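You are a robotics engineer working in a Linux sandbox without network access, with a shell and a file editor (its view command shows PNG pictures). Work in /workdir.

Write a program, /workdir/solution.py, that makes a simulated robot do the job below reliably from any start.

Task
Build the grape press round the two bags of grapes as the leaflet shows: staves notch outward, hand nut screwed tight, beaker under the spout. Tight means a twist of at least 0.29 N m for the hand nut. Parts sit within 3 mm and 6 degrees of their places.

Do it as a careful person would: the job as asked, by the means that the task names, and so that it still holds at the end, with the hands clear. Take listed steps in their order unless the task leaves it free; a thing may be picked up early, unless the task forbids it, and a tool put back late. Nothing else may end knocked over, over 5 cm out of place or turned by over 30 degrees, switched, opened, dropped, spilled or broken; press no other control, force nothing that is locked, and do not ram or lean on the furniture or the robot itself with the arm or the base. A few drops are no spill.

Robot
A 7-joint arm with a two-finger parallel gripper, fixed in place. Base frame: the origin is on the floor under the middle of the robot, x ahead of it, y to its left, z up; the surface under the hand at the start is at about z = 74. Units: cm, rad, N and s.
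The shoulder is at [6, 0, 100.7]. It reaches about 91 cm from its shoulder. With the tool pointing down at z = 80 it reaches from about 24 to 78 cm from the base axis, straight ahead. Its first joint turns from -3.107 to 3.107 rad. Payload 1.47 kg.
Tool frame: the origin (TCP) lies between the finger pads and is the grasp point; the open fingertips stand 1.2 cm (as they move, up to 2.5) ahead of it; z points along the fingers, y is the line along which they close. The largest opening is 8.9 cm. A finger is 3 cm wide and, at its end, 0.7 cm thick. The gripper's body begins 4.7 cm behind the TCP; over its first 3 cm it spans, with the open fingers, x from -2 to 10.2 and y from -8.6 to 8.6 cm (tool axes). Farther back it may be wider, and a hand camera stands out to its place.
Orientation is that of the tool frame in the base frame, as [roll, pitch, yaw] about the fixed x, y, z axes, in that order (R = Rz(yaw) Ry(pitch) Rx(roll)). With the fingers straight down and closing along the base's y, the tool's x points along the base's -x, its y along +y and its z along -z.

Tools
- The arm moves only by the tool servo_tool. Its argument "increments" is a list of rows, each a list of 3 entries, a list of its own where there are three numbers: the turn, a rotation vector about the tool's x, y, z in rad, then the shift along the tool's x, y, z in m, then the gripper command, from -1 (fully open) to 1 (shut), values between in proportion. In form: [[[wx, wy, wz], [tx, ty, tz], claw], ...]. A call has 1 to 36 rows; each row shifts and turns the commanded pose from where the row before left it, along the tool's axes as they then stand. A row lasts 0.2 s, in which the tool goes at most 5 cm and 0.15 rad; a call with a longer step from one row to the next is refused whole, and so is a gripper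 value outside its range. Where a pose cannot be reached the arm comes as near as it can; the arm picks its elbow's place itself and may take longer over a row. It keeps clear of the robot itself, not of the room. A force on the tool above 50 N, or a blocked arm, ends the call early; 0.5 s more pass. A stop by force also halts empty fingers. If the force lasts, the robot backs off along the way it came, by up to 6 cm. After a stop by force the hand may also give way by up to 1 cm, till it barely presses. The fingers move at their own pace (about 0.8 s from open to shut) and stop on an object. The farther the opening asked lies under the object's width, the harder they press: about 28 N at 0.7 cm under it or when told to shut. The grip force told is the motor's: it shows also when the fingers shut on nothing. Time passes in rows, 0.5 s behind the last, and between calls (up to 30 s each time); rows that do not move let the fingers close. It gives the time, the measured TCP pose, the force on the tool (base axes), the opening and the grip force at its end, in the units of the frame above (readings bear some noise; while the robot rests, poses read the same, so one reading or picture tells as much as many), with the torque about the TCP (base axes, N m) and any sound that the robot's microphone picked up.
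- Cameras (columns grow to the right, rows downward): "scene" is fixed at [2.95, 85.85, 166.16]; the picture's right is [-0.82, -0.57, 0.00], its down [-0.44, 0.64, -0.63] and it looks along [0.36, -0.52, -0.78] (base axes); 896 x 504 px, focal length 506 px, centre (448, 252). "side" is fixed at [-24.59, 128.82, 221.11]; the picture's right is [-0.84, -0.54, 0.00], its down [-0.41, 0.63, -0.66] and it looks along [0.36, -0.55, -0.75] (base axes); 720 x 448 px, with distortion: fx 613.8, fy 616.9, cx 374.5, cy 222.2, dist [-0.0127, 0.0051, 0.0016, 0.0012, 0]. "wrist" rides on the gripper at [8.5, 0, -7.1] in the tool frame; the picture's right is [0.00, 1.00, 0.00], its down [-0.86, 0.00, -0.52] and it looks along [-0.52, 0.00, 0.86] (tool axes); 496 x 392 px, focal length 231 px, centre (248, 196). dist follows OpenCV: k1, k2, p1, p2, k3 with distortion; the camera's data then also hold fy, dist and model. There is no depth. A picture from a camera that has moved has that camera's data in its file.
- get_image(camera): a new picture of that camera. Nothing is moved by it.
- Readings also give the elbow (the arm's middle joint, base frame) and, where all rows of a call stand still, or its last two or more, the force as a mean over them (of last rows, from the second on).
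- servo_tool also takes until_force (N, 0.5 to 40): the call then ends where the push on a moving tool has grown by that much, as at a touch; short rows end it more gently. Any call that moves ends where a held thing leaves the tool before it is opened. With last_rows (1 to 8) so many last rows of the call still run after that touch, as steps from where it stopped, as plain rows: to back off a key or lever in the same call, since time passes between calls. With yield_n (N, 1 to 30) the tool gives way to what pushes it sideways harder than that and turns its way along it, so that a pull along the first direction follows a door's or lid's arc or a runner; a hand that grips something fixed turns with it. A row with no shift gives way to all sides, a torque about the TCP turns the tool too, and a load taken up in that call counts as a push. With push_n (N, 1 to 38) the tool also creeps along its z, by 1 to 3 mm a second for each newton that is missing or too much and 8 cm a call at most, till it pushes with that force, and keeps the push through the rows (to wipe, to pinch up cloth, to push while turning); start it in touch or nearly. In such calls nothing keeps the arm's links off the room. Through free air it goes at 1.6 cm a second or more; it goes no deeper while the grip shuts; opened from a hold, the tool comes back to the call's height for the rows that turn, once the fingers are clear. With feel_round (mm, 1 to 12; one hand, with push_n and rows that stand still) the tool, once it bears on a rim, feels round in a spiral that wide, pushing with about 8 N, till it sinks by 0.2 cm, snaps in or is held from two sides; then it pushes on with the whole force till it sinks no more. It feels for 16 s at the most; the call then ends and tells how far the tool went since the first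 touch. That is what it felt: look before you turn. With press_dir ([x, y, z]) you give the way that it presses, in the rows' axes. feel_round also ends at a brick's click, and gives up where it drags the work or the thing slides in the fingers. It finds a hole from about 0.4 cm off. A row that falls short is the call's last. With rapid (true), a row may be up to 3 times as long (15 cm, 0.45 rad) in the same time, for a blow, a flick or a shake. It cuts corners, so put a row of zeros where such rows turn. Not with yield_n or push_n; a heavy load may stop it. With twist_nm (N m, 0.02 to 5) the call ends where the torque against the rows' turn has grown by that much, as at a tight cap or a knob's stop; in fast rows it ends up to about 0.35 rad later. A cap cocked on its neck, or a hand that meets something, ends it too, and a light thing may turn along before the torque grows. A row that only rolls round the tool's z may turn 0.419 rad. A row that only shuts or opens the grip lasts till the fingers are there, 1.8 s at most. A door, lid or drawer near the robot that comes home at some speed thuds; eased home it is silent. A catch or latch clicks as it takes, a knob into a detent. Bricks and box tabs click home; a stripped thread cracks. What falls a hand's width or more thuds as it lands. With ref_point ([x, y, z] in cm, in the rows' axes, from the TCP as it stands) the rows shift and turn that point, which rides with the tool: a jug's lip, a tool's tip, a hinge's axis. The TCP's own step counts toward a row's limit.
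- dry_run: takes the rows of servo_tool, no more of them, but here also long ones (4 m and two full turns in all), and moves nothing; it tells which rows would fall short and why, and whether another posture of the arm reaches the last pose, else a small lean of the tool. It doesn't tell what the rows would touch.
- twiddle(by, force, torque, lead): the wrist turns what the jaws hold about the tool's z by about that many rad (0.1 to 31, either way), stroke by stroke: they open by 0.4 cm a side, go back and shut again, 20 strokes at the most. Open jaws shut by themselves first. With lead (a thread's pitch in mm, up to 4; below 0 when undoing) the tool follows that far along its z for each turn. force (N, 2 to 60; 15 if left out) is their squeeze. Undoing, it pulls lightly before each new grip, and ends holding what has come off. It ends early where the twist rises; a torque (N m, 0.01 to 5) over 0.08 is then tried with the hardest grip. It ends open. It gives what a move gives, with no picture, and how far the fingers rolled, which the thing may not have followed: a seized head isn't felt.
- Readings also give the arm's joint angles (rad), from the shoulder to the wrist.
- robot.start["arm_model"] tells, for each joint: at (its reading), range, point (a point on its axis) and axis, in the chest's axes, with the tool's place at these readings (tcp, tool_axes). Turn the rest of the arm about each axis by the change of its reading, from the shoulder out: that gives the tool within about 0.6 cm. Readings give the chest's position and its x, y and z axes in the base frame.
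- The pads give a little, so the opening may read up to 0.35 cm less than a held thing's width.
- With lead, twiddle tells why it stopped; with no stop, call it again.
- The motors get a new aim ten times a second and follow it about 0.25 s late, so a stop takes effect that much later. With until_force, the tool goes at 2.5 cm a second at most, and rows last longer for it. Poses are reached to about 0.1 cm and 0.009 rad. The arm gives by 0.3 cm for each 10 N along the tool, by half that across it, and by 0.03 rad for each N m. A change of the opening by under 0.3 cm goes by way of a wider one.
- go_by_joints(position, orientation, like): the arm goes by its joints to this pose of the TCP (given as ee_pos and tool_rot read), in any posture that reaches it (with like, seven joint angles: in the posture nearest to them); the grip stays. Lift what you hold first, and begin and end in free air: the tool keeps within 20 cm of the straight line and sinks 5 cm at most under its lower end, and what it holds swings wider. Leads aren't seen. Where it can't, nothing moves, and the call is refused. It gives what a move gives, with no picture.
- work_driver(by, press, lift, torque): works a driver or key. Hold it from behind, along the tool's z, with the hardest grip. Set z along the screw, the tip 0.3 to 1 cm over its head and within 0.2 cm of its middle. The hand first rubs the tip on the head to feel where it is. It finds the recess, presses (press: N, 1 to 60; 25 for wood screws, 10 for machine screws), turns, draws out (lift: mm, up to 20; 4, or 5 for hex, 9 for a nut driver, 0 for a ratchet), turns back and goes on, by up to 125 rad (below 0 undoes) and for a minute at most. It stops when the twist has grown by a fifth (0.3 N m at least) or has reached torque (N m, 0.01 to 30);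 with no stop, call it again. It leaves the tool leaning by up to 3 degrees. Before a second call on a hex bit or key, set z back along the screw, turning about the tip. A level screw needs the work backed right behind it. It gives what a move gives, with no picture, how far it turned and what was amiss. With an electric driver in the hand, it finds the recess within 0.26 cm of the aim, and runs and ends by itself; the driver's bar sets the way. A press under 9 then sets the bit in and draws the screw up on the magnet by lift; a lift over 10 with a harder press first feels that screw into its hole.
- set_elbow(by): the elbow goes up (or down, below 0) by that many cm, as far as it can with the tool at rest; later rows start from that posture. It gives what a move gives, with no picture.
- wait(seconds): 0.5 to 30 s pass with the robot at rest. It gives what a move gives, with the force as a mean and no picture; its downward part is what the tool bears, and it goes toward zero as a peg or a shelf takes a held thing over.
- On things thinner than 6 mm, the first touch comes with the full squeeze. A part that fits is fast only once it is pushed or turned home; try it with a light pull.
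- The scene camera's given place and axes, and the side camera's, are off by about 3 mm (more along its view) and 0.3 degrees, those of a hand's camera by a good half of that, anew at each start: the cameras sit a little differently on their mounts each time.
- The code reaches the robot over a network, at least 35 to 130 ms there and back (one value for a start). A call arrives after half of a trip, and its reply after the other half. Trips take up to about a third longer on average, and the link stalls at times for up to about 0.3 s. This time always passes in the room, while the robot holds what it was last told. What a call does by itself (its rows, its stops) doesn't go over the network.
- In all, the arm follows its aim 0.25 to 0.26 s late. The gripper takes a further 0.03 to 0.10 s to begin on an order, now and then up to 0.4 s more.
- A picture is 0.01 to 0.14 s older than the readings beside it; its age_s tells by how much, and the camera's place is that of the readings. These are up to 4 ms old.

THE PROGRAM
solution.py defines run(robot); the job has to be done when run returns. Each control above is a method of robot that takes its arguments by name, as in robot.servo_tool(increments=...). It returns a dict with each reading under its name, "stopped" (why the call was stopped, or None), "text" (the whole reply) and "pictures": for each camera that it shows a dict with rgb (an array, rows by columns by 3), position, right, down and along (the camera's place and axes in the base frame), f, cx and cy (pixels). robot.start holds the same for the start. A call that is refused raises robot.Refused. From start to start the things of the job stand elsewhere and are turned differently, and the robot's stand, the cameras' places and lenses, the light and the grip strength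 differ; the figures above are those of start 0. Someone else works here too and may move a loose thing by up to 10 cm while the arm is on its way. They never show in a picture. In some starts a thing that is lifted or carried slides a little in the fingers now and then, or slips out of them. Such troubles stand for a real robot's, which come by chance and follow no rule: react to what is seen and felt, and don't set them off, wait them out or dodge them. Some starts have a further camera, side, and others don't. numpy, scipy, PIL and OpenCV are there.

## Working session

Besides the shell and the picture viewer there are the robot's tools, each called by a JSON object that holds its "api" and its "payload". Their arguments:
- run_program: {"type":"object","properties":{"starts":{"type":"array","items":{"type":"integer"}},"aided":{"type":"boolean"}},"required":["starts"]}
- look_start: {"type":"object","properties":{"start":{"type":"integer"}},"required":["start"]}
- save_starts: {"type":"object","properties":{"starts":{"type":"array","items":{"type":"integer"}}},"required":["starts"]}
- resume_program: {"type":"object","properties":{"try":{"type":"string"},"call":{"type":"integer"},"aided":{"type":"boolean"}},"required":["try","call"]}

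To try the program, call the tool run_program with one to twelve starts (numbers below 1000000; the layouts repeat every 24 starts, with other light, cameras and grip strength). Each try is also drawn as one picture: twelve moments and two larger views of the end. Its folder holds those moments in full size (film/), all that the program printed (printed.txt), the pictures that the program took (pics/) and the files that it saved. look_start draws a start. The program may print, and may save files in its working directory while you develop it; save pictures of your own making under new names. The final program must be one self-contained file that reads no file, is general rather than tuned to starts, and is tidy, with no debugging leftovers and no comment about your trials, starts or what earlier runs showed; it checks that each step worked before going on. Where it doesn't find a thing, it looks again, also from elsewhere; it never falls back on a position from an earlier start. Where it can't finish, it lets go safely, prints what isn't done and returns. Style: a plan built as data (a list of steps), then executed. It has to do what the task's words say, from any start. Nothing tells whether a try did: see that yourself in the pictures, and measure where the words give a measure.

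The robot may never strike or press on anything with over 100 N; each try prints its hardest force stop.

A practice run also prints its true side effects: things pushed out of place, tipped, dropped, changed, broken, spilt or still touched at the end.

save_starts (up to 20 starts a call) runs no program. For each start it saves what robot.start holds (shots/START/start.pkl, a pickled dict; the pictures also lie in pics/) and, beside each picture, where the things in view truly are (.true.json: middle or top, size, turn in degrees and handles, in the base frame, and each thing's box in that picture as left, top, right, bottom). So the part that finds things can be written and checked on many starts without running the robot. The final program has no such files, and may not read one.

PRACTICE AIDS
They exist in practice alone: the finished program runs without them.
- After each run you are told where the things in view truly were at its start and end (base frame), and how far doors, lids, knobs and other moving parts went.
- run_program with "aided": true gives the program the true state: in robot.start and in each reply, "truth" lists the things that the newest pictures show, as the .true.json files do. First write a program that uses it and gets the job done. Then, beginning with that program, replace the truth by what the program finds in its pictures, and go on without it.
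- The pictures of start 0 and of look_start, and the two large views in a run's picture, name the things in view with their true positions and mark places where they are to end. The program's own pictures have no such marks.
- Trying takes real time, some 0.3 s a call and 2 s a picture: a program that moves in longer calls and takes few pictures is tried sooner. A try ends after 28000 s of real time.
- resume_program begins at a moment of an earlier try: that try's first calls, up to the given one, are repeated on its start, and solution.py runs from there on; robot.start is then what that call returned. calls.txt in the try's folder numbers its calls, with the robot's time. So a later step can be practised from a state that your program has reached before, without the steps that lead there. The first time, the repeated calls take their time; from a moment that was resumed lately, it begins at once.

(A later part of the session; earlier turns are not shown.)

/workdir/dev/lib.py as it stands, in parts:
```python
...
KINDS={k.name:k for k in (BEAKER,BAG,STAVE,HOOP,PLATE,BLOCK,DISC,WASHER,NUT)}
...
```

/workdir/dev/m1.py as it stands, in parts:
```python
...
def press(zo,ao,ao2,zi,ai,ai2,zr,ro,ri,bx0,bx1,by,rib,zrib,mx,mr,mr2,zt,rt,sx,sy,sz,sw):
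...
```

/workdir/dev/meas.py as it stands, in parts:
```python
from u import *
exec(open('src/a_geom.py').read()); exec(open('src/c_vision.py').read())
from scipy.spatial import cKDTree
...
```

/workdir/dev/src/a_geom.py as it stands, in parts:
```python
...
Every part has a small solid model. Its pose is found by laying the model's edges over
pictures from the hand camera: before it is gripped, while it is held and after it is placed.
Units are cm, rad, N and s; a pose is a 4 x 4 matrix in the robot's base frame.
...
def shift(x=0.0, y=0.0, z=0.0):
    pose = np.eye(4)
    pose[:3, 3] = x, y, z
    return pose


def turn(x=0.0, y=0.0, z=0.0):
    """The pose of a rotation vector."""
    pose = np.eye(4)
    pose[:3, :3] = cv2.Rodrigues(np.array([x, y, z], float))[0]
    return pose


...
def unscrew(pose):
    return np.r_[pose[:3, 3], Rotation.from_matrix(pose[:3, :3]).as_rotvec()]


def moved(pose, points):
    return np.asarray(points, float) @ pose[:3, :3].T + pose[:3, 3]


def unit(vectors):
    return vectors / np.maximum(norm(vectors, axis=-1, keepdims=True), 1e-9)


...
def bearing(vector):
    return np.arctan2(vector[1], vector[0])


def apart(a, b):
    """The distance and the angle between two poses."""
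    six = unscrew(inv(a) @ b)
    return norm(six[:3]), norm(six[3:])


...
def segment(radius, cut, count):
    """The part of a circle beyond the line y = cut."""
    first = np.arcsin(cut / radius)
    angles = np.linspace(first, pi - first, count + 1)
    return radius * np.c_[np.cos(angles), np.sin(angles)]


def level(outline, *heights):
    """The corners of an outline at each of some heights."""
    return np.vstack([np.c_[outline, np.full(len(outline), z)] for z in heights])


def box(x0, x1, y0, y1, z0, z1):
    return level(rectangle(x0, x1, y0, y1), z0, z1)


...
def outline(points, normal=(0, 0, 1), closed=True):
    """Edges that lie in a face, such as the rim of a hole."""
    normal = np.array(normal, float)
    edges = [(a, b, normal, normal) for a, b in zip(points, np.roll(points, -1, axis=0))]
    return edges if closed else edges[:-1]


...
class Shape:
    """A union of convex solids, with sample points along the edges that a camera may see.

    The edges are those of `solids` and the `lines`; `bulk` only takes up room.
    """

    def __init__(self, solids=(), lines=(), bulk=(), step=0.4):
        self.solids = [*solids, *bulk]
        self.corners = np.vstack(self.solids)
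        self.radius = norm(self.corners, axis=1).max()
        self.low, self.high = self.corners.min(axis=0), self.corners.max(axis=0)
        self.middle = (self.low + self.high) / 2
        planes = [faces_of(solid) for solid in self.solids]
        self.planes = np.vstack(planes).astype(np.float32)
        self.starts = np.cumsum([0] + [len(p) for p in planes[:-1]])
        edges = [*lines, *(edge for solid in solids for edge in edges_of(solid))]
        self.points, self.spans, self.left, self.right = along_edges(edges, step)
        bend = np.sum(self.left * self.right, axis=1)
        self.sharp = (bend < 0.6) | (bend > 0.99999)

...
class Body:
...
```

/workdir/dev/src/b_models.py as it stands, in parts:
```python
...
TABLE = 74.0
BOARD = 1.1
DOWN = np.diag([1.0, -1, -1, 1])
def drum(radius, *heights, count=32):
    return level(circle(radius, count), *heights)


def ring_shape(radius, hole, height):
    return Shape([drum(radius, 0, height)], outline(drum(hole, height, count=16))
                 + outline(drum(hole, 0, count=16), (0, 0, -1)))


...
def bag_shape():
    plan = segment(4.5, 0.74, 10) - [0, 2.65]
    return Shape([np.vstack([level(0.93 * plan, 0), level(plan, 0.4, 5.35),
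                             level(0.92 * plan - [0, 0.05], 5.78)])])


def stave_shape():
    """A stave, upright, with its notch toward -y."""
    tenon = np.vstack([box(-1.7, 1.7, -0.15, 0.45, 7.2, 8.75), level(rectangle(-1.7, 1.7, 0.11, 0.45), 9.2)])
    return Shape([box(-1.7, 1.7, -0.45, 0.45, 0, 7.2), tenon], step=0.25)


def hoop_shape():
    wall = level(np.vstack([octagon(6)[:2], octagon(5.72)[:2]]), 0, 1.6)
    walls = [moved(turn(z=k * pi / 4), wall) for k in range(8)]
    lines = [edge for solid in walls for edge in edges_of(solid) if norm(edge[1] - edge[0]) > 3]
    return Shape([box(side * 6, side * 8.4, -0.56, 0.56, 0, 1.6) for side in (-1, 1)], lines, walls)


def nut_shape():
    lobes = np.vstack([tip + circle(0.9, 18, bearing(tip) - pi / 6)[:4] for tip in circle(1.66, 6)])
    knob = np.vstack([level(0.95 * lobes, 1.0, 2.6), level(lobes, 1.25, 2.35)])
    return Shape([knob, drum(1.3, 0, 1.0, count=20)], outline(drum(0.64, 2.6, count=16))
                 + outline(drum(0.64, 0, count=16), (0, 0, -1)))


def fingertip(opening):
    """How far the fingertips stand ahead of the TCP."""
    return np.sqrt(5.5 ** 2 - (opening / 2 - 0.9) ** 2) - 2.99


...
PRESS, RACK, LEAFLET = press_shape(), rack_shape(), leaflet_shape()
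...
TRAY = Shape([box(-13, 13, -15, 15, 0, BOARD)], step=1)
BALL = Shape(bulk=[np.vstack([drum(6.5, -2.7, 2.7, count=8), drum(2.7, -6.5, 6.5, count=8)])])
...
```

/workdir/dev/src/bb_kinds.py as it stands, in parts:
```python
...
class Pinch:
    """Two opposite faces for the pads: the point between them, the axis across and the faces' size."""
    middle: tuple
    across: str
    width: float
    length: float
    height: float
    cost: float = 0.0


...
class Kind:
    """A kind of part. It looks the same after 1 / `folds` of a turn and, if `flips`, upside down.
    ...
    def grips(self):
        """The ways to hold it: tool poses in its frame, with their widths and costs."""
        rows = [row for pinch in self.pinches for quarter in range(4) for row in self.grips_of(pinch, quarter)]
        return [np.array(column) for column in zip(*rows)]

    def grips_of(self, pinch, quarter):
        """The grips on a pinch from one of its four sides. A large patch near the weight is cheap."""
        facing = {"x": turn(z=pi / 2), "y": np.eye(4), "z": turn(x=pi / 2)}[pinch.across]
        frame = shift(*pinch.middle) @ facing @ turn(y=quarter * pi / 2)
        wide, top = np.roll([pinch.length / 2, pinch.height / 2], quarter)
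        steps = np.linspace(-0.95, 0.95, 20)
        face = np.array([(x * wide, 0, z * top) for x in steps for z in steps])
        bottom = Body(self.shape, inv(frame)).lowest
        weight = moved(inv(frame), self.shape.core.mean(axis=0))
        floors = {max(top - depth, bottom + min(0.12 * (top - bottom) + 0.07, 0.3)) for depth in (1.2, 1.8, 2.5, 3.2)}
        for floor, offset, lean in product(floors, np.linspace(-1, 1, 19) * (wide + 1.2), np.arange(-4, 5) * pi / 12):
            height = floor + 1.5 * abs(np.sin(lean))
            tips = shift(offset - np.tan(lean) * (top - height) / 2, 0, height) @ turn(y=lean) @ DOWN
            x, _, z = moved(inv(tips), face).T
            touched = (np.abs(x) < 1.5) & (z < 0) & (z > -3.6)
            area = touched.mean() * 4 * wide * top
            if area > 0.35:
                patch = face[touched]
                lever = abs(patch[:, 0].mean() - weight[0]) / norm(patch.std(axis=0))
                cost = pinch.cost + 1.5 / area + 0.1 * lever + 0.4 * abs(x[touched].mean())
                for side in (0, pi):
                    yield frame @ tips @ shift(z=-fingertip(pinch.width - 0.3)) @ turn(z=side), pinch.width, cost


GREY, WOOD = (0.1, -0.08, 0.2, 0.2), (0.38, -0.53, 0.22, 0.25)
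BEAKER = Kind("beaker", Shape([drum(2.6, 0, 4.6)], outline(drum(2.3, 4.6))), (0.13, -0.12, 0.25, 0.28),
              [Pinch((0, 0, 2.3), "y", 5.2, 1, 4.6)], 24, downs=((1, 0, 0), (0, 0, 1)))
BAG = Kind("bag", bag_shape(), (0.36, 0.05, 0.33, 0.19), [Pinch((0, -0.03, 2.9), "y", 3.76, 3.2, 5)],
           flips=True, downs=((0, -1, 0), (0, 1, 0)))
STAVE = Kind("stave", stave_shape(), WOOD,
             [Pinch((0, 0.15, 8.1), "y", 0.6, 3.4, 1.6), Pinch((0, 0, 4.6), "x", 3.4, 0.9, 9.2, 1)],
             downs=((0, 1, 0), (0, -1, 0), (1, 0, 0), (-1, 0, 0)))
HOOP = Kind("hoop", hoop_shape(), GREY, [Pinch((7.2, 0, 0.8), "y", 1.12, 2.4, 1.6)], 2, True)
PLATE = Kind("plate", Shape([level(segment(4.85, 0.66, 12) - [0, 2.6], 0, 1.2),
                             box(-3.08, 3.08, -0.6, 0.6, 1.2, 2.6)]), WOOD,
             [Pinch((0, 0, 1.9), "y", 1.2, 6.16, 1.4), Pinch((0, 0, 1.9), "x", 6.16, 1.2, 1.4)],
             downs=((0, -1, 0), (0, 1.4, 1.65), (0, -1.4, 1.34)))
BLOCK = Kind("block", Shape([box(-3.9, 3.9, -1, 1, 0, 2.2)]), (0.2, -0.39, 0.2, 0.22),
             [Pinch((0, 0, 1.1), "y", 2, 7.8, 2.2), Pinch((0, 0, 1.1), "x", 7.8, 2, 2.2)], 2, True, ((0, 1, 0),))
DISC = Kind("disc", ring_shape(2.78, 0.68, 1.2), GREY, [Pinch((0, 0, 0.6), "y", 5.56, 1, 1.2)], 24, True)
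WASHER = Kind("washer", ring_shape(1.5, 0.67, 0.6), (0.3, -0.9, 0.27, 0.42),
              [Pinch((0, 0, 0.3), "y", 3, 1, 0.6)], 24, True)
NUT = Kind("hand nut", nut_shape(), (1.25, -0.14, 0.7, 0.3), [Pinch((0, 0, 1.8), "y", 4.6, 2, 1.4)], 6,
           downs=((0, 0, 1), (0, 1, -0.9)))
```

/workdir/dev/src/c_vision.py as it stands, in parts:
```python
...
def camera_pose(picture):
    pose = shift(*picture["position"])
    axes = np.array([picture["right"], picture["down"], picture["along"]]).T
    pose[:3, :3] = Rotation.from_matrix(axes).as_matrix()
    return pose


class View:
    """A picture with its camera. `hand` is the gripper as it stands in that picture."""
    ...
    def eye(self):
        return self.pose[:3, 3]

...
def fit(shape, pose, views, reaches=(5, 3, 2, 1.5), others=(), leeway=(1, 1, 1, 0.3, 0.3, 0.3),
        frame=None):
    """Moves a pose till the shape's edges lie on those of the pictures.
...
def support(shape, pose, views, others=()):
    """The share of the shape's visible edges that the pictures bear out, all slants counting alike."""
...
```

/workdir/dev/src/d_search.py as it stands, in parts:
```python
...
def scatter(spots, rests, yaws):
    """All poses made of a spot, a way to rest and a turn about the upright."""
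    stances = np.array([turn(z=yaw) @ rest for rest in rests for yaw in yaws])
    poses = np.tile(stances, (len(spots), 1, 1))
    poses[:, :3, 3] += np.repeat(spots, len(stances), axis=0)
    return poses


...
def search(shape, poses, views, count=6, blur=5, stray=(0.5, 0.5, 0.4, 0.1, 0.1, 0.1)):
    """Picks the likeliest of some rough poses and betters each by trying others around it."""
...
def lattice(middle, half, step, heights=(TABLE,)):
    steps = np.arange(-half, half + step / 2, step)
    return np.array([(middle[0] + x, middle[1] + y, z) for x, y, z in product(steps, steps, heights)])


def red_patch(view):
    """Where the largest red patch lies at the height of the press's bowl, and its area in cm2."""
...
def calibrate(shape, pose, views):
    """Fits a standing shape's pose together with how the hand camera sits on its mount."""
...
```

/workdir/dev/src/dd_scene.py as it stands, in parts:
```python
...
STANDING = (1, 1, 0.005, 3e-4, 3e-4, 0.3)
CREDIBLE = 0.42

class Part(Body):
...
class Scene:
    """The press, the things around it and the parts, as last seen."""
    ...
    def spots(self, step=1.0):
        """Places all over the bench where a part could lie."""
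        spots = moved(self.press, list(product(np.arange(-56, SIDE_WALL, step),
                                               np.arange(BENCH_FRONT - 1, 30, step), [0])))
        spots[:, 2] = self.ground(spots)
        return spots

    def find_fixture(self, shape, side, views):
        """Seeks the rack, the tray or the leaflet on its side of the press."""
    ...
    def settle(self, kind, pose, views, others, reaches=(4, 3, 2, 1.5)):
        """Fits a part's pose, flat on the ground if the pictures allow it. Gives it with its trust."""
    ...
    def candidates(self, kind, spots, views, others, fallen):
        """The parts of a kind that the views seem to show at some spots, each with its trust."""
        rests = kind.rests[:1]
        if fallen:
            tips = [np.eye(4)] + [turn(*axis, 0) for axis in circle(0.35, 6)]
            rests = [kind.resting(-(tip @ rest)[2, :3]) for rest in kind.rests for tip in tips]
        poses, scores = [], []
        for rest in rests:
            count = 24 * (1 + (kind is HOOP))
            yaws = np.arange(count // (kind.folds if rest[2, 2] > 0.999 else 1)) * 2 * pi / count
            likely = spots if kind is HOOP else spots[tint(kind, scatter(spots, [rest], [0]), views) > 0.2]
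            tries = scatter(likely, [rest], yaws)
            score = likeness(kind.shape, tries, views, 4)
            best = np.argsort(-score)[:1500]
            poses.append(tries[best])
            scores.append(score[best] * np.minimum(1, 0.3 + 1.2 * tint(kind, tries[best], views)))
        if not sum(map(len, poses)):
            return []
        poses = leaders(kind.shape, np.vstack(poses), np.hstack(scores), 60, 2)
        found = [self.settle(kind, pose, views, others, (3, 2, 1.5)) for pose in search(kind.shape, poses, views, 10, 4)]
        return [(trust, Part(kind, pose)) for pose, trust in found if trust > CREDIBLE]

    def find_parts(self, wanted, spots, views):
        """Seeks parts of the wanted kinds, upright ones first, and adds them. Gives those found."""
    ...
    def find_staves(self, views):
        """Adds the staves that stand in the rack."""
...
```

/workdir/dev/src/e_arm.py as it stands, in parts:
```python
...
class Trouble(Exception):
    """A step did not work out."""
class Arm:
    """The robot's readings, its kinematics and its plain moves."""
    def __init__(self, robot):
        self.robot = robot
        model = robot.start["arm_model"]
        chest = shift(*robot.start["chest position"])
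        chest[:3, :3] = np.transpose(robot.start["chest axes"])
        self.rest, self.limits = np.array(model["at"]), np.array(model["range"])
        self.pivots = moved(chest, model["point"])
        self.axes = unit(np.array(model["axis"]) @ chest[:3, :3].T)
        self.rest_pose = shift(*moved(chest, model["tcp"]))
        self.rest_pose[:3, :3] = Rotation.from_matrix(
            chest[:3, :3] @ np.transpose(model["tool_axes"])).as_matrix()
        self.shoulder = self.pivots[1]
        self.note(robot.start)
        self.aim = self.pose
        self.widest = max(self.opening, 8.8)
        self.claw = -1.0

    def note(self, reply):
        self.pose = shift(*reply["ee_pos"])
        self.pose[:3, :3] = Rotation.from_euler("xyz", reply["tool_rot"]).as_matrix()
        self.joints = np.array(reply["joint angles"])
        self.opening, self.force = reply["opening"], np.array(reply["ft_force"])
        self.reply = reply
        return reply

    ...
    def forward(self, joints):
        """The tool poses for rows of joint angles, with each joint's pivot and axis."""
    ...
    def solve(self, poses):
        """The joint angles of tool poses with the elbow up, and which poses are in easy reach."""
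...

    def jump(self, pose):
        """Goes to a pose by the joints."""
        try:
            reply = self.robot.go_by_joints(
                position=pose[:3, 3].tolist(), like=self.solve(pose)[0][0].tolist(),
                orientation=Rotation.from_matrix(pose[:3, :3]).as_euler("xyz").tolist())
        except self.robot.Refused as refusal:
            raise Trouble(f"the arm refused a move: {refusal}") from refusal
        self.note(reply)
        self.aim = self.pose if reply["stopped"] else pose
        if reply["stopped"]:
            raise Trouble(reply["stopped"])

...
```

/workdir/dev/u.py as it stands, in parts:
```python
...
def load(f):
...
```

View /workdir/v/a.png

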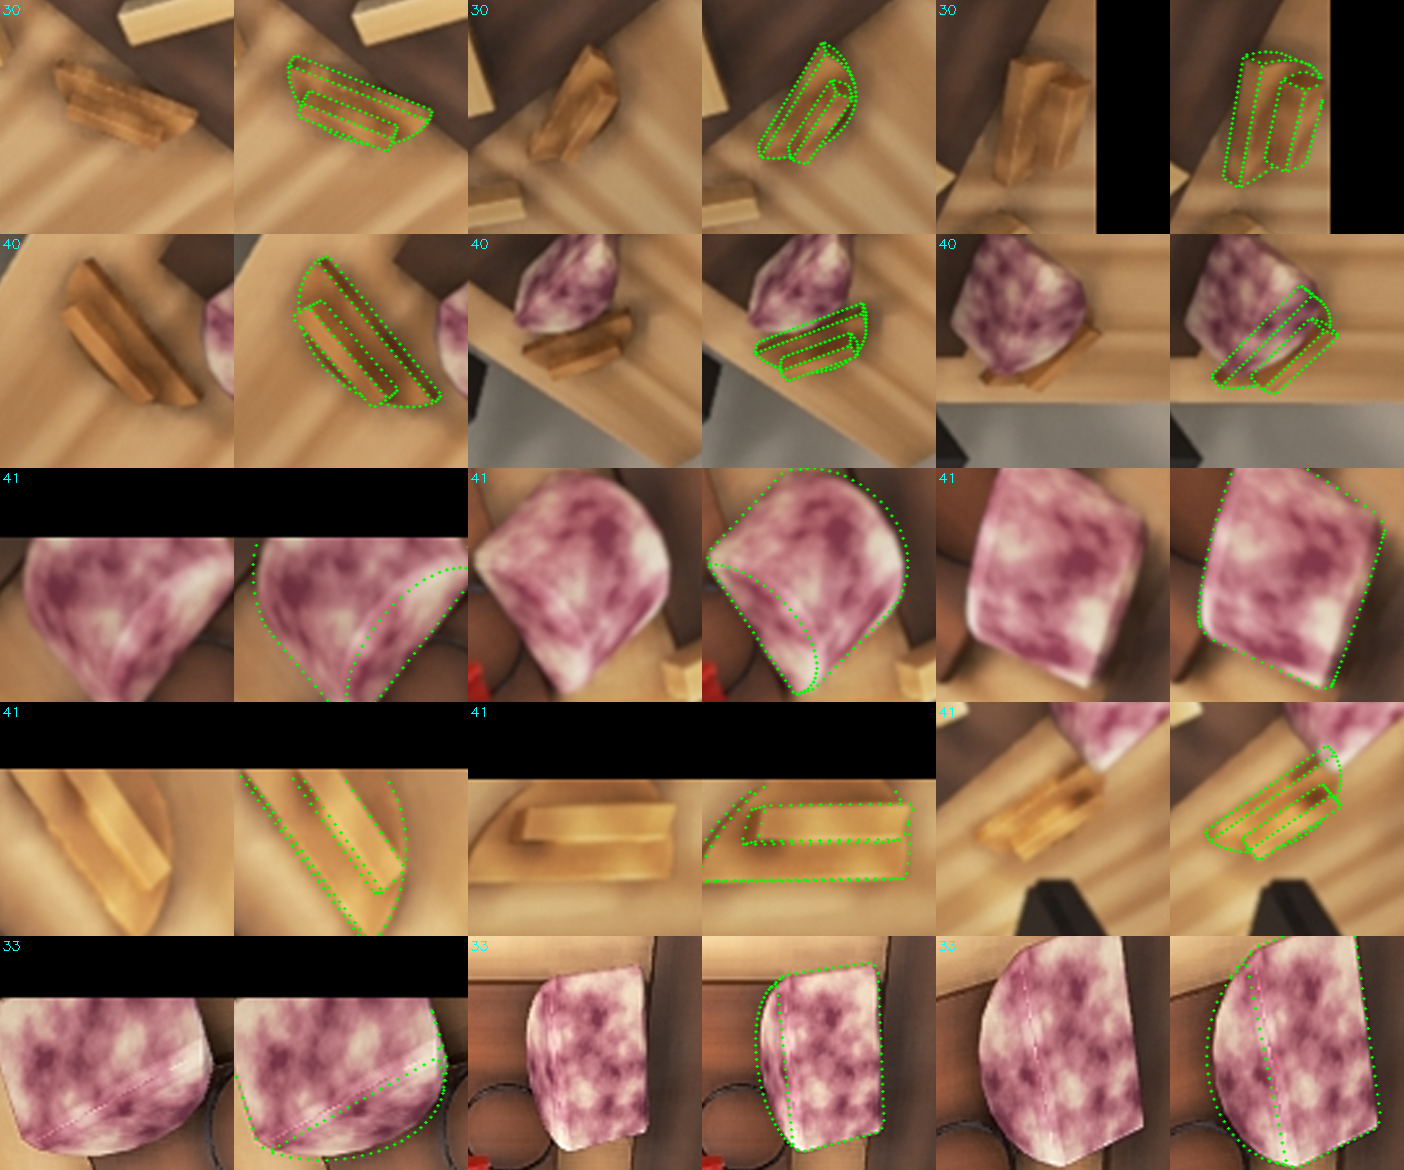

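```bash
cd /workdir/dev && python - <<'E'
s=open('src/a_geom.py').read()
s=s.replace("def __init__(self, solids=(), lines=(), bulk=(), step=0.4):","def __init__(self, solids=(), lines=(), bulk=(), step=0.4, rounded=False):")
s=s.replace("self.sharp = (bend < 0.6) | (bend > 0.99999)","self.sharp = ((bend < 0.6) & (not rounded)) | (bend > 0.99999)")
s=s.replace("`bulk` only takes up room.\n","`bulk` only takes up room.\n    A `rounded` shape shows nothing but its outline.\n")
open('src/a_geom.py','w').write(s)
s=open('src/b_models.py').read()
s=s.replace("level(0.92 * plan - [0, 0.05], 5.78)])])","level(0.92 * plan - [0, 0.05], 5.78)])], rounded=True)")
open('src/b_models.py','w').write(s)
s=open('src/bb_kinds.py').read()
s=s.replace('''    """Two opposite faces for the pads: the point between them, the axis across and the faces' size."""
    middle: tuple
    across: str
''','''    """Two opposite faces for the pads. The frame lies between them; they span its x and z."""
    frame: np.ndarray
''')
s=s.replace('''        facing = {"x": turn(z=pi / 2), "y": np.eye(4), "z": turn(x=pi / 2)}[pinch.across]
        frame = shift(*pinch.middle) @ facing @ turn(y=quarter * pi / 2)
''','''        frame = pinch.frame @ turn(y=quarter * pi / 2)
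''')
i=s.index('GREY, WOOD')
s=s[:i]+'''GREY, WOOD = (0.1, -0.08, 0.2, 0.2), (0.38, -0.53, 0.22, 0.25)
ENDWISE = turn(z=pi / 2)
BEAKER = Kind("beaker", Shape([drum(2.6, 0, 4.6)], outline(drum(2.3, 4.6))), (0.13, -0.12, 0.25, 0.28),
              [Pinch(shift(z=2.3), 5.2, 1, 4.6)], 24, downs=((1, 0, 0), (0, 0, 1)))
BAG = Kind("bag", bag_shape(), (0.36, 0.05, 0.33, 0.19),
           [Pinch(shift(0, -0.03, 2.9), 3.76, 3.2, 5), Pinch(shift(0, -0.3, 2.9) @ turn(x=pi / 2), 5.8, 5, 2.8),
            *(Pinch(shift(0, -2.65, 2.9) @ turn(z=side * 1.1) @ shift(side * 1.34, 0.44), 8.1, 1, 5, 2)
              for side in (-1, 1))],
           flips=True, downs=((0, -1, 0), (0, 1, 0)))
STAVE = Kind("stave", stave_shape(), WOOD,
             [Pinch(shift(0, 0.15, 8.15), 0.6, 3.4, 1.5), Pinch(shift(z=4.6) @ ENDWISE, 3.4, 0.9, 9.2, 2)],
             downs=((0, 1, 0), (0, -1, 0), (1, 0, 0), (-1, 0, 0)))
HOOP = Kind("hoop", hoop_shape(), GREY,
            [Pinch(shift(7.2, 0, 0.8), 1.12, 2.4, 1.6),
             *(Pinch(turn(z=k * pi / 4) @ shift(0, 5.86, 0.8), 0.28, 3, 1.6) for k in (-1, 0, 1))], 2, True)
PLATE = Kind("plate", Shape([level(segment(4.85, 0.66, 12) - [0, 2.6], 0, 1.2),
                             box(-3.08, 3.08, -0.6, 0.6, 1.2, 2.6)]), WOOD,
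             [Pinch(shift(z=1.9), 1.2, 6.16, 1.4), Pinch(shift(z=1.9) @ ENDWISE, 6.16, 1.2, 1.4)],
             downs=((0, -1, 0), (0, 1.4, 1.65), (0, -1.4, 1.34)))
BLOCK = Kind("block", Shape([box(-3.9, 3.9, -1, 1, 0, 2.2)]), (0.2, -0.39, 0.2, 0.22),
             [Pinch(shift(z=1.1), 2, 7.8, 2.2), Pinch(shift(z=1.1) @ ENDWISE, 7.8, 2, 2.2)], 2, True, ((0, 1, 0),))
DISC = Kind("disc", ring_shape(2.78, 0.68, 1.2), GREY, [Pinch(shift(z=0.6), 5.56, 1, 1.2)], 24, True)
WASHER = Kind("washer", ring_shape(1.5, 0.67, 0.6), (0.3, -0.9, 0.27, 0.42),
              [Pinch(shift(z=0.3), 3, 1, 0.6)], 24, True)
NUT = Kind("hand nut", nut_shape(), (1.25, -0.14, 0.7, 0.3), [Pinch(shift(z=1.8), 4.6, 2, 1.4)], 6,
           downs=((0, 0, 1), (0, 0.64, -0.77)))
'''
s=s.replace('''        bottom = Body(self.shape, inv(frame)).lowest
''','''        points = moved(inv(frame), self.shape.frame)
        ledges = points[(np.abs(points[:, 1]) > pinch.width / 2 + 0.1) & (points[:, 2] < 0.01 - top), 2]
        bottom = ledges.max(initial=points[:, 2].min())
''')
s=s.replace("bottom + min(0.12 * (top - bottom) + 0.07, 0.3)","bottom + min(0.1 * (top - bottom) + 0.08, 0.25)")
open('src/bb_kinds.py','w').write(s)
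s=open('src/dd_scene.py').read()
s=s.replace("CREDIBLE = 0.42","CREDIBLE = 0.36")
s=s.replace("""        return [(trust, Part(kind, pose)) for pose, trust in found if trust > CREDIBLE]""",
"""        return [(trust * (1 if pose[2, 2] > 0.7 else 0.85), Part(kind, pose)) for pose, trust in found]""")
open('src/dd_scene.py','w').write(s)

s=open('src/e_arm.py').read()
i=s.index('    def jump(')
s=s[:i]+'''    def stretch(self, poses):
        """About how far the wrist is from the shoulder, and how far the last joint is turned."""
        flange = poses[..., :3, 3] - 24.7 * poses[..., :3, 2] - self.shoulder
        x, y, z = np.moveaxis(np.einsum("...i,...ij->...j", flange, poses[..., :3, :3]), -1, 0)
        return np.hypot(np.hypot(x, y) - 7.6, z), np.abs(np.arctan2(y, x))

    def links(self, joints):
        """Balls along the forearm and the wrist."""
        elbow, wrist, flange = self.forward(joints[None])[1][0, [3, 4, 6]]
        return [Body(BALL, shift(*point)) for point in (*np.linspace(elbow, wrist, 6), (wrist + flange) / 2)]

    def call(self, tool, **arguments):
        """Runs one of the robot's controls. Gives why it was stopped, if it was."""
        try:
            return self.note(getattr(self.robot, tool)(**arguments))["stopped"]
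        except self.robot.Refused as refusal:
            raise Trouble(f"the robot refused: {refusal}") from refusal

    def jump(self, pose):
        """Goes to a pose by the joints."""
        return self.call("go_by_joints", position=pose[:3, 3].tolist(), like=self.solve(pose)[0][0].tolist(),
                         orientation=Rotation.from_matrix(pose[:3, :3]).as_euler("xyz").tolist())

    def glide(self, pose, step=2.0, **options):
        """Goes straight to a pose in steps of that many cm."""
        six = unscrew(inv(self.pose) @ pose)
        count = min(36, int(max(norm(six[:3]) / step, norm(six[3:]) / min(0.12, 0.1 * step))) + 1)
        rows = [[(six[3:] / count).tolist(),
                 (six[:3] @ turn(*six[3:] * i / count)[:3, :3] / count / 100).tolist(), self.claw]
                for i in range(count)]
        return self.call("servo_tool", increments=rows, **options)

    def trim(self, pose, point):
        """Corrects the pose till a point that rides with the tool is where the pose would put it."""
        for _ in range(4):
            if norm(moved(self.pose, point) - moved(pose, point)) < 0.02 and apart(self.pose, pose)[1] < 0.004:
                break
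            if self.glide(pose, 0.4, until_force=4):
                break

    def grip(self, opening):
        self.claw = float(np.clip(1 - 2 * opening / self.widest, -1, 1))
        return self.call("servo_tool", increments=[[[0, 0, 0], [0, 0, 0], self.claw]] * 3)
'''
s=s.replace("        self.aim = self.pose\n","")
open('src/e_arm.py','w').write(s)
E
cat > src/f_plan.py <<'E'


# ---------------------------------------------------------------- choosing grips and routes

CRUISE = TABLE + 8.5
LIFT = ((0, 0, 9),)


def waypoints(way, step=1.5):
    """Points along a way that ends at the origin, from its end outward."""
    corners = np.array([*way, (0, 0, 0)], float)[::-1]
    return np.vstack([np.linspace(a, b, int(norm(b - a) / step) + 1, endpoint=False)
                      for a, b in zip(corners, corners[1:])] + [corners[-1]])


class Holds:
    """What it costs to hold a part at one pose, for each of its twins and grips.

    The hand has to be free along the `way`. To pick the part up it also comes in along its fingers.
    """

    def __init__(self, arm, scene, part, pose, way=LIFT, picking=True):
        self.arm, self.scene, self.picking = arm, scene, picking
        self.body, self.others, self.way = Body(part.shape, pose), scene.bodies(part), waypoints(way)
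        grips, self.widths, self.grip_cost = part.kind.grips
        self.poses = pose @ part.kind.twins
        self.tools = self.poses[:, None] @ grips
        reach, roll = arm.stretch(self.tools)
        lean = np.arccos(np.clip(-self.tools[..., 2, 2], -1, 1))
        self.cost = (0.5 * lean + lean ** 2 + 2 * np.abs(self.tools[..., 2, 1]) + 0.03 * roll ** 2
                     + 0.15 * np.maximum(reach - 60, 0) + 2 * np.maximum(roll - 2.6, 0))
        self.cost[(reach > 65) | (lean > 1.25)] = np.inf
        for width in set(self.widths):
            some = np.isfinite(self.cost) & (self.widths == width)
            heights = self.tools[some][:, 2, :3] @ arm.hand(opening=width).shape.corners.T
            self.cost[some] += np.where(heights.min(axis=1) + self.tools[some][:, 2, 3] > self.body.lowest, 0, np.inf)
        self.openings = np.zeros(self.cost.shape)

    def clearance(self, tool, opening, stations):
        least = self.scene.clearance(self.arm.hand(tool, opening), [self.body], 0.08) * 5
        for station in stations:
            if least > 0.08:
                least = self.scene.clearance(self.arm.hand(station, opening), self.others, least)
        return least

    def check(self, grip):
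        """Looks closely at a grip's cheapest twin and corrects its cost. Tells if that was done before."""
        at = self.cost[:, grip].argmin(), grip
        if self.openings[at]:
            return True
        tool, width = self.tools[at], self.widths[grip]
        along = [shift(*offset) @ tool for offset in self.way]
        inward = [tool @ shift(z=-back) for back in (0, 1.5, 3, 4.5)] if self.picking else []
        self.openings[at] = width + 0.3
        least = self.clearance(tool, width + 0.3, along)
        if least > 0.08 and self.picking:
            for spare in (1.6, 1.0, 0.6):
                self.openings[at] = min(width + spare, self.arm.widest)
                room = self.clearance(tool, self.openings[at], inward)
                if room > 0.08:
                    break
                self.cost[at] += 0.3
            least = min(least, room)
        if least > 0.08:
            joints, easy = self.arm.solve([tool, along[-1], *inward[-1:]])
            if easy.all() and all(self.scene.clearance(ball, self.others) > 0.9 for ball in self.arm.links(joints[0])):
                self.cost[at] += 0.4 - least
                return False
        self.cost[at] = np.inf
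        return False

    def hold(self, grip):
        """The tool pose, the part's pose and the fingers' opening for a checked grip."""
        twin = self.cost[:, grip].argmin()
        return self.tools[twin, grip], self.poses[twin], self.openings[twin, grip]


def shared_costs(start, end):
    return start.grip_cost + start.cost.min(axis=0) + end.cost.min(axis=0)


def shared_grip(start, end):
    """The number of the cheapest grip that serves at both poses, if there is one."""
    while True:
        costs = shared_costs(start, end)
        grip = costs.argmin()
        if np.isinf(costs[grip]):
            return None
        if end.check(grip) and start.check(grip):
            return grip


def route(arm, scene, goal, load):
    """Poses that lead the hand and its load to a goal by the joints, no higher than need be."""
    others = scene.bodies()

    def bodies(pose):
        return [arm.hand(pose)] + [Body(part.shape, pose @ part.pose) for part in load]

    def raised(pose, height):
        rise = height - min(body.lowest for body in bodies(pose))
        if rise < 0.5:
            return []
        inward = unit((arm.shoulder - pose[:3, 3]) * [1, 1, 0])
        tries = np.array([shift(*(inward * pull + [0, 0, rise])) @ pose for pull in (0, 2, 4, 7, 10, 14, 18, -5, -10)])
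        return list(tries[arm.solve(tries)[1]][:1])

    def clearance(joints):
        return min(scene.clearance(body, others, 2) for body in bodies(arm.forward(joints[None])[0][0]) + arm.links(joints))

    def clear(stops):
        ends = arm.forward(stops[[0, -1]])[0]
        floor = min(CRUISE, *(body.lowest for pose in ends for body in bodies(pose))) - 0.6
        for a, b in zip(stops, stops[1:]):
            path = np.linspace(a, b, int(np.abs(b - a) @ [25, 25, 15, 20, 12, 12, 4]) + 3)[1:]
            for joints, pose in zip(path, arm.forward(path)[0]):
                away = min(np.dot(apart(pose, end), [1, 8]) for end in ends)
                if clearance(joints) < min(1.8, 0.2 * away - 0.2) or min(b.lowest for b in bodies(pose)) < floor:
                    return False
        return True

    for height in CRUISE + np.array([0, 4, 8, 12, 15, 19, 24, 30]):
        poses = raised(arm.pose, height) + raised(goal, height) + [goal]
        joints, easy = arm.solve(poses)
        if easy.all() and clear(np.vstack([arm.joints, joints])):
            return poses
    return None


def viewpoints(arm, mount, target, distance, side, slant):
    """Tool poses that show a target from about that side and slant, the best first."""
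    wish = np.array([-np.sin(slant) * np.cos(side), -np.sin(slant) * np.sin(side), -np.cos(slant)])
    outward = bearing(target - arm.shoulder)
    poses, costs = [], []
    for roll, lean, swing, ahead, far in product(np.arange(16) * pi / 8, (-0.25, 0, 0.25, 0.5, 0.75),
                                                 (-0.3, 0, 0.3), (0.45, 0.2), (1, 1.3)):
        pose = turn(z=outward) @ turn(swing, -lean, 0) @ turn(z=roll) @ DOWN
        sight = pose[:3, :3] @ [-np.sin(ahead), 0, np.cos(ahead)]
        poses.append(shift(*(target - sight * distance * far - pose[:3, :3] @ mount[:3, 3])) @ pose)
        costs.append(3 * norm(sight - wish) + 0.6 * np.hypot(lean, swing) + 2 * far)
    joints, easy = arm.solve(poses)
    order = np.argsort(costs + 0.05 * np.abs(joints - arm.joints).max(axis=1))
    return np.array(poses)[order[easy[order]]]
E
cat > src/g_job.py <<'E'


# ---------------------------------------------------------------- the job

@dataclass
class Step:
    """Bring a part of a kind to a place on the press, along a way of offsets that ends there."""
    title: str
    kind: Kind
    place: np.ndarray
    way: tuple
    part: Part = None


def spun(angle, way):
    return tuple(moved(turn(z=angle), way))


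FLOOR = 7.2
PLAN = [
    Step("beaker under the spout", BEAKER, shift(11.38, 0, BOARD), ((2.6, 0, 8), (2.6, 0, 0.6), (0, 0, 0.6))),
    *(Step(f"bag {k + 1}", BAG, turn(z=k * pi) @ shift(0, 2.65, FLOOR), spun(k * pi, ((0, 1.5, 6), (0, 0, 4), (0, 0, 2.5))))
      for k in range(2)),
    *(Step(f"stave {k + 1}", STAVE, turn(z=k * pi / 4) @ shift(0, -5.45, FLOOR), ((0, 0, 7), (0, 0, 2.5)))
      for k in range(8)),
    Step("hoop", HOOP, shift(z=FLOOR + 7.2), ((0, 0, 8), (0, 0, 2.6))),
    *(Step(f"half plate {k + 1}", PLATE, turn(z=k * pi) @ shift(0, 2.6, FLOOR + 5.8),
           spun(k * pi, ((0, 1.5, 6), (0, 0.04, 4.5), (0, 0.04, 3.9)))) for k in range(2)),
    *(Step(f"block {k + 1}", BLOCK, turn(z=k * pi) @ shift(1.82, 0, FLOOR + 8.4) @ ENDWISE,
           spun(k * pi, ((1, 0, 4.5), (0, 0, 3), (0, 0, 1.3)))) for k in range(2)),
    Step("disc", DISC, shift(z=FLOOR + 10.6), ((0, 0, 5.5), (0, 0, 3.7))),
    Step("washer", WASHER, shift(z=FLOOR + 11.8), ((0, 0, 4.3), (0, 0, 2.5))),
    Step("hand nut", NUT, shift(z=FLOOR + 12.4), ((0, 0, 3.7), (0, 0, 1.9))),
]

FIXTURES = {RACK: (-28, -11), TRAY: (32, -3), LEAFLET: (0, 22)}
SURVEY = [(-32, -3, -0.8), (-32, -3, 0.8), (10, 0, 1.6), (38, 0, 2.3), (38, 0, -2.3), (10, 0, -1.6)]


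class Worker:
    """Looks, grips and places."""

    def __init__(self, robot):
        self.robot, self.arm = robot, Arm(robot)
        self.mount = inv(self.arm.pose) @ camera_pose(robot.start["pictures"]["wrist"])
        self.scene, self.load = None, []

    # ---- looking

    def snap(self):
        picture = self.robot.get_image(camera="wrist")["pictures"]["wrist"]
        return View(picture, self.arm.pose @ self.mount, self.arm.hand())

    def look(self, target, distance, side, slant=0.4):
        """Takes a picture of a point from a free place that has it in sight."""
        for pose in viewpoints(self.arm, self.mount, target, distance, side, slant):
            hand = self.arm.hand(pose)
            if self.scene is None:
                poses = [pose] if hand.lowest > TABLE + 24 else None
            elif hand.lowest > CRUISE and self.scene.clearance(hand, self.scene.bodies(), 3) > 2.5:
                poses = route(self.arm, self.scene, pose, self.load)
            else:
                poses = None
            if poses:
                self.follow(poses)
                return self.snap()
        raise Trouble("there is no place to look from")

    def find_press(self):
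        """Finds the press, and with it how the hand camera sits."""
        self.arm.glide(shift(z=max(0, TABLE + 34 - self.arm.pose[2, 3])) @ self.arm.pose)
        picture = self.robot.start["pictures"]["scene"]
        place = red_patch(View(picture, camera_pose(picture)))[0]
        side = bearing(place - self.arm.shoulder)
        view = self.look(place, 32, side + 1.6)
        place = red_patch(view)[0]
        poses = scatter(lattice(place, 3, 0.75), [np.eye(4)], np.arange(48) * pi / 24)
        poses = [fit(PRESS, pose, [view], leeway=STANDING)
                 for pose in search(PRESS, poses, [view], 8, stray=(0.3, 0.3, 0, 0, 0, 0.05))]
        pose = max((pose @ turn(z=k * pi / 4) for pose in poses for k in range(8)),
                   key=lambda pose: support(PRESS, pose, [view]))
        views = [view] + [self.look(moved(pose, [0, 0, 9]), 27, side + a) for a in (2.6, 0.6, -0.8, -2.4)]
        pose = calibrate(PRESS, pose, views)
        self.mount = inv(view.hand.pose) @ view.pose
        self.scene = Scene(pose)
        self.scene.find_fixture(LEAFLET, FIXTURES[LEAFLET], views)
        return views

    def survey(self, views):
        scene = self.scene
        views += [self.look(moved(scene.press, [x, y, 1]), 37, bearing(scene.press[:, 0]) + side) for x, y, side in SURVEY]
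        for shape, side in FIXTURES.items():
            scene.find_fixture(shape, side, views)
        scene.find_staves(views)
        scene.find_parts([step.kind for step in PLAN if step.kind is not STAVE], scene.spots(), views)

    def inspect(self, part):
        """Looks at a part from two sides and notes where it is now."""
        side = bearing(part.middle - self.arm.shoulder)
        views = [self.look(part.middle, 21, side + a, 0.5) for a in (1.7, -1.7)]
        pose, trust = self.scene.settle(part.kind, part.pose, views, self.scene.bodies(part), (6, 4, 3, 2, 1.5))
        if trust < CREDIBLE:
            raise Trouble(f"the {part.kind.name} is not where it was")
        part.pose = pose
        return views

    # ---- moving

    def follow(self, poses):
        for pose in poses:
            stopped = self.arm.jump(pose)
            if stopped:
                raise Trouble(stopped)

    def travel(self, pose):
        poses = route(self.arm, self.scene, pose, self.load)
        if not poses:
            raise Trouble("there is no free way")
        self.follow(poses)

    def creep(self, pose, force=6):
        stopped = self.arm.glide(pose, 0.5, until_force=force)
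        if stopped:
            raise Trouble(stopped)

    # ---- handling

    def pick(self, part, tool, pose, opening, width, views):
        arm, scene = self.arm, self.scene
        grip = inv(pose) @ tool
        arm.grip(opening)
        self.travel(tool @ shift(z=-4.5))
        view = self.snap()
        pose, _ = scene.settle(part.kind, pose, views + [view], scene.bodies(part), (2, 1.5))
        if scene.trust(part.kind, pose, [view], scene.bodies(part)) < 0.25:
            raise Trouble(f"the {part.kind.name} is not where it was")
        self.creep(pose @ grip)
        arm.trim(pose @ grip, [0, 0, 2])
        arm.grip(0)
        if abs(arm.opening - width + 0.1) > 0.45:
            raise Trouble("missed")
        scene.parts.remove(part)
        part.pose = inv(arm.pose) @ pose
        self.load = [part]
        self.creep(shift(z=3) @ arm.pose, 12)
        self.see_held(part)

    def see_held(self, part):
        """Notes how a part sits in the fingers."""
        view = self.snap()
        pads = self.arm.pose @ shift(z=1.5)
        pose = fit(part.shape, self.arm.pose @ part.pose, [view], (6, 4, 3, 2, 1.5), self.scene.bodies(),
                   (0.3, 0.05, 0.2, 0.02, 0.06, 0.02), pads)
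        part.pose = inv(self.arm.pose) @ pose

    def put(self, part, goal, way, width):
        arm = self.arm
        self.travel(shift(*way[0]) @ goal @ inv(part.pose))
        self.see_held(part)
        for offset in way[1:]:
            self.creep(shift(*offset) @ goal @ inv(part.pose))
        self.see_held(part)
        arm.trim(shift(*way[-1]) @ goal @ inv(part.pose), part.pose[:3, 3])
        arm.glide(shift(*way[-1][:2], -0.5) @ goal @ inv(part.pose), 0.15, until_force=3)
        self.release(part, width, goal)
        tool = arm.pose
        for offset in way[::-1]:
            self.creep(shift(*offset) @ tool)

    def release(self, part, width, goal):
        part.pose = self.arm.pose @ part.pose
        self.arm.grip(width + 0.3)
        self.load = []
        self.scene.parts.append(part)

    def do(self, step):
        scene = self.scene
        loose = [part for part in scene.parts if part.kind is step.kind and all(part is not s.part for s in PLAN)]
        part = step.part = loose[0]
        views = self.inspect(part)
        way = np.array(step.way) @ scene.press[:3, :3].T
        start = Holds(self.arm, scene, part, part.pose)
        end = Holds(self.arm, scene, part, scene.press @ step.place, way, False)
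        grip = shared_grip(start, end)
        if grip is None:
            raise Trouble("no grip")
        self.pick(part, *start.hold(grip), start.widths[grip], views)
        self.put(part, end.hold(grip)[1], way, start.widths[grip])


def run(robot):
    worker = Worker(robot)
    worker.survey(worker.find_press())
    for step in PLAN:
        worker.do(step)
E
cat > t8.py <<'E'
from lib import *
F=pickle.load(open('fix.pkl','rb'))
t=time.time();print({k:len(v.grips[0]) for k,v in KINDS.items()},time.time()-t)
for s in map(int,sys.argv[1:]):
    class R: start=start(s%24)
    arm=Arm(R);T=pickle.load(open(glob.glob(f'/workdir/runs/00[89]_start{s}/survey.pkl')[0],'rb'))['press'];sc=Scene(T)
    for n,sh in (('rack',RACK),('tray',TRAY),('leaf',LEAFLET)): sc.fixtures[sh]=Body(sh,F[s][n])
    sc.parts=[Part(KINDS[n],p) for n,p in pickle.load(open(f'/tmp/parts{s}.pkl','rb'))];done=[];txt=f'{s} '
    for st in PLAN:
        t=time.time();L=[p for p in sc.parts if p.kind is st.kind and p not in done]
        if not L: continue
        p=L[0];way=np.array(st.way)@T[:3,:3].T
        a=Holds(arm,sc,p,p.pose);b=Holds(arm,sc,p,T@st.place,way,False);g=shared_grip(a,b)
        if len(sys.argv)==2:
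            if g is not None:
                G=st.kind.grips[0][g];print(st.title,'w',a.widths[g],'tip',moved(G,[0,0,fingertip(a.widths[g]-.3)]).round(2),'z',G[:3,2].round(2),'x',G[:3,0].round(2),'cost',round(a.grip_cost[g],2),a.cost[:,g].min().round(2),b.cost[:,g].min().round(2),'n',(a.openings>0).sum(),(b.openings>0).sum(),round(time.time()-t,1))
            else: print(st.title,'NONE',round(time.time()-t,1))
        elif g is None or shared_costs(a,b)[g]>3.5: txt+=f"{st.title}:{'NONE' if g is None else shared_costs(a,b)[g].round(1)}({time.time()-t:.0f}s) "
        p.pose=T@st.place;done.append(p)
    print(txt,flush=True)
E
export OMP_NUM_THREADS=1 OPENBLAS_NUM_THREADS=1; python t8.py 39
```

```text
{'beaker': 4808, 'bag': 19632, 'stave': 6340, 'hoop': 13068, 'plate': 3792, 'block': 7072, 'disc': 2644, 'washer': 940, 'hand nut': 3722} 3.1461939811706543
beaker under the spout w 5.2 tip [0.  0.  1.4] z [ 0.  0. -1.] x [1. 0. 0.] cost 0.47 0.0 0.05 n 1 21 0.5
bag 1 w 3.76 tip [-2.11 -0.03  3.21] z [0.26 0.   0.97] x [-0.97  0.    0.26] cost 1.59 0.29 0.61 n 3 1273 3.8
bag 2 w 3.76 tip [-2.11 -0.03  3.21] z [0.26 0.   0.97] x [ 0.97 -0.   -0.26] cost 1.59 0.24 0.63 n 1 1154 3.2
stave 1 w 0.6 tip [0.   0.15 7.45] z [ 0.  0. -1.] x [-1. -0.  0.] cost 0.35 0.02 0.05 n 1 1 0.1
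stave 2 w 0.6 tip [0.   0.15 7.45] z [ 0.  0. -1.] x [-1. -0.  0.] cost 0.35 0.03 0.14 n 1 1 0.0
stave 3 w 0.6 tip [0.   0.15 7.45] z [ 0.  0. -1.] x [1. 0. 0.] cost 0.35 0.17 0.0 n 1 1 0.0
stave 4 w 0.6 tip [0.   0.15 7.45] z [ 0.  0. -1.] x [1. 0. 0.] cost 0.35 0.16 0.01 n 1 1 0.0
stave 5 w 0.6 tip [0.   0.15 7.45] z [ 0.  0. -1.] x [-1. -0.  0.] cost 0.35 0.01 0.1 n 1 1 0.0
stave 6 w 0.6 tip [0.   0.15 7.45] z [ 0.  0. -1.] x [-1. -0.  0.] cost 0.35 0.02 0.04 n 1 1 0.0
stave 7 w 0.6 tip [0.   0.15 7.45] z [ 0.  0. -1.] x [-1. -0.  0.] cost 0.35 0.01 0.0 n 1 1 0.0
stave 8 w 0.6 tip [0.   0.15 7.45] z [ 0.  0. -1.] x [-1. -0.  0.] cost 0.35 0.02 0.01 n 1 1 0.0
hoop w 1.12 tip [7.73 0.   0.4 ] z [ 0.  0. -1.] x [-1. -0.  0.] cost 1.77 0.07 0.08 n 4 902 2.0
half plate 1 w 6.16 tip [-0.   -1.2   1.42] z [ 0.  0. -1.] x [0. 1. 0.] cost 1.83 0.0 0.26 n 1 135 0.4
half plate 2 w 6.16 tip [-0.   -1.2   1.42] z [ 0.  0. -1.] x [ 0. -1.  0.] cost 1.83 0.01 0.26 n 1 134 0.3
block 1 w 7.8 tip [-0.  -0.   1.2] z [-0. -0.  1.] x [0. 1. 0.] cost 0.62 0.06 0.06 n 1 200 0.7
block 2 w 7.8 tip [0. 0. 1.] z [ 0.  0. -1.] x [0. 1. 0.] cost 0.62 0.32 0.05 n 40 418 2.3
disc w 5.56 tip [-0.  0.  1.] z [-0.  0.  1.] x [-1.  0. -0.] cost 1.47 0.06 0.08 n 48 140 3.6
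washer w 3 tip [-0.    0.    0.46] z [-0.  0.  1.] x [-1.  0. -0.] cost 3.34 0.22 0.23 n 304 720 11.7
hand nut w 4.6 tip [0.  0.  0.7] z [ 0.  0. -1.] x [1. 0. 0.] cost 0.54 0.0 0.0 n 3 3 0.1
39 
```

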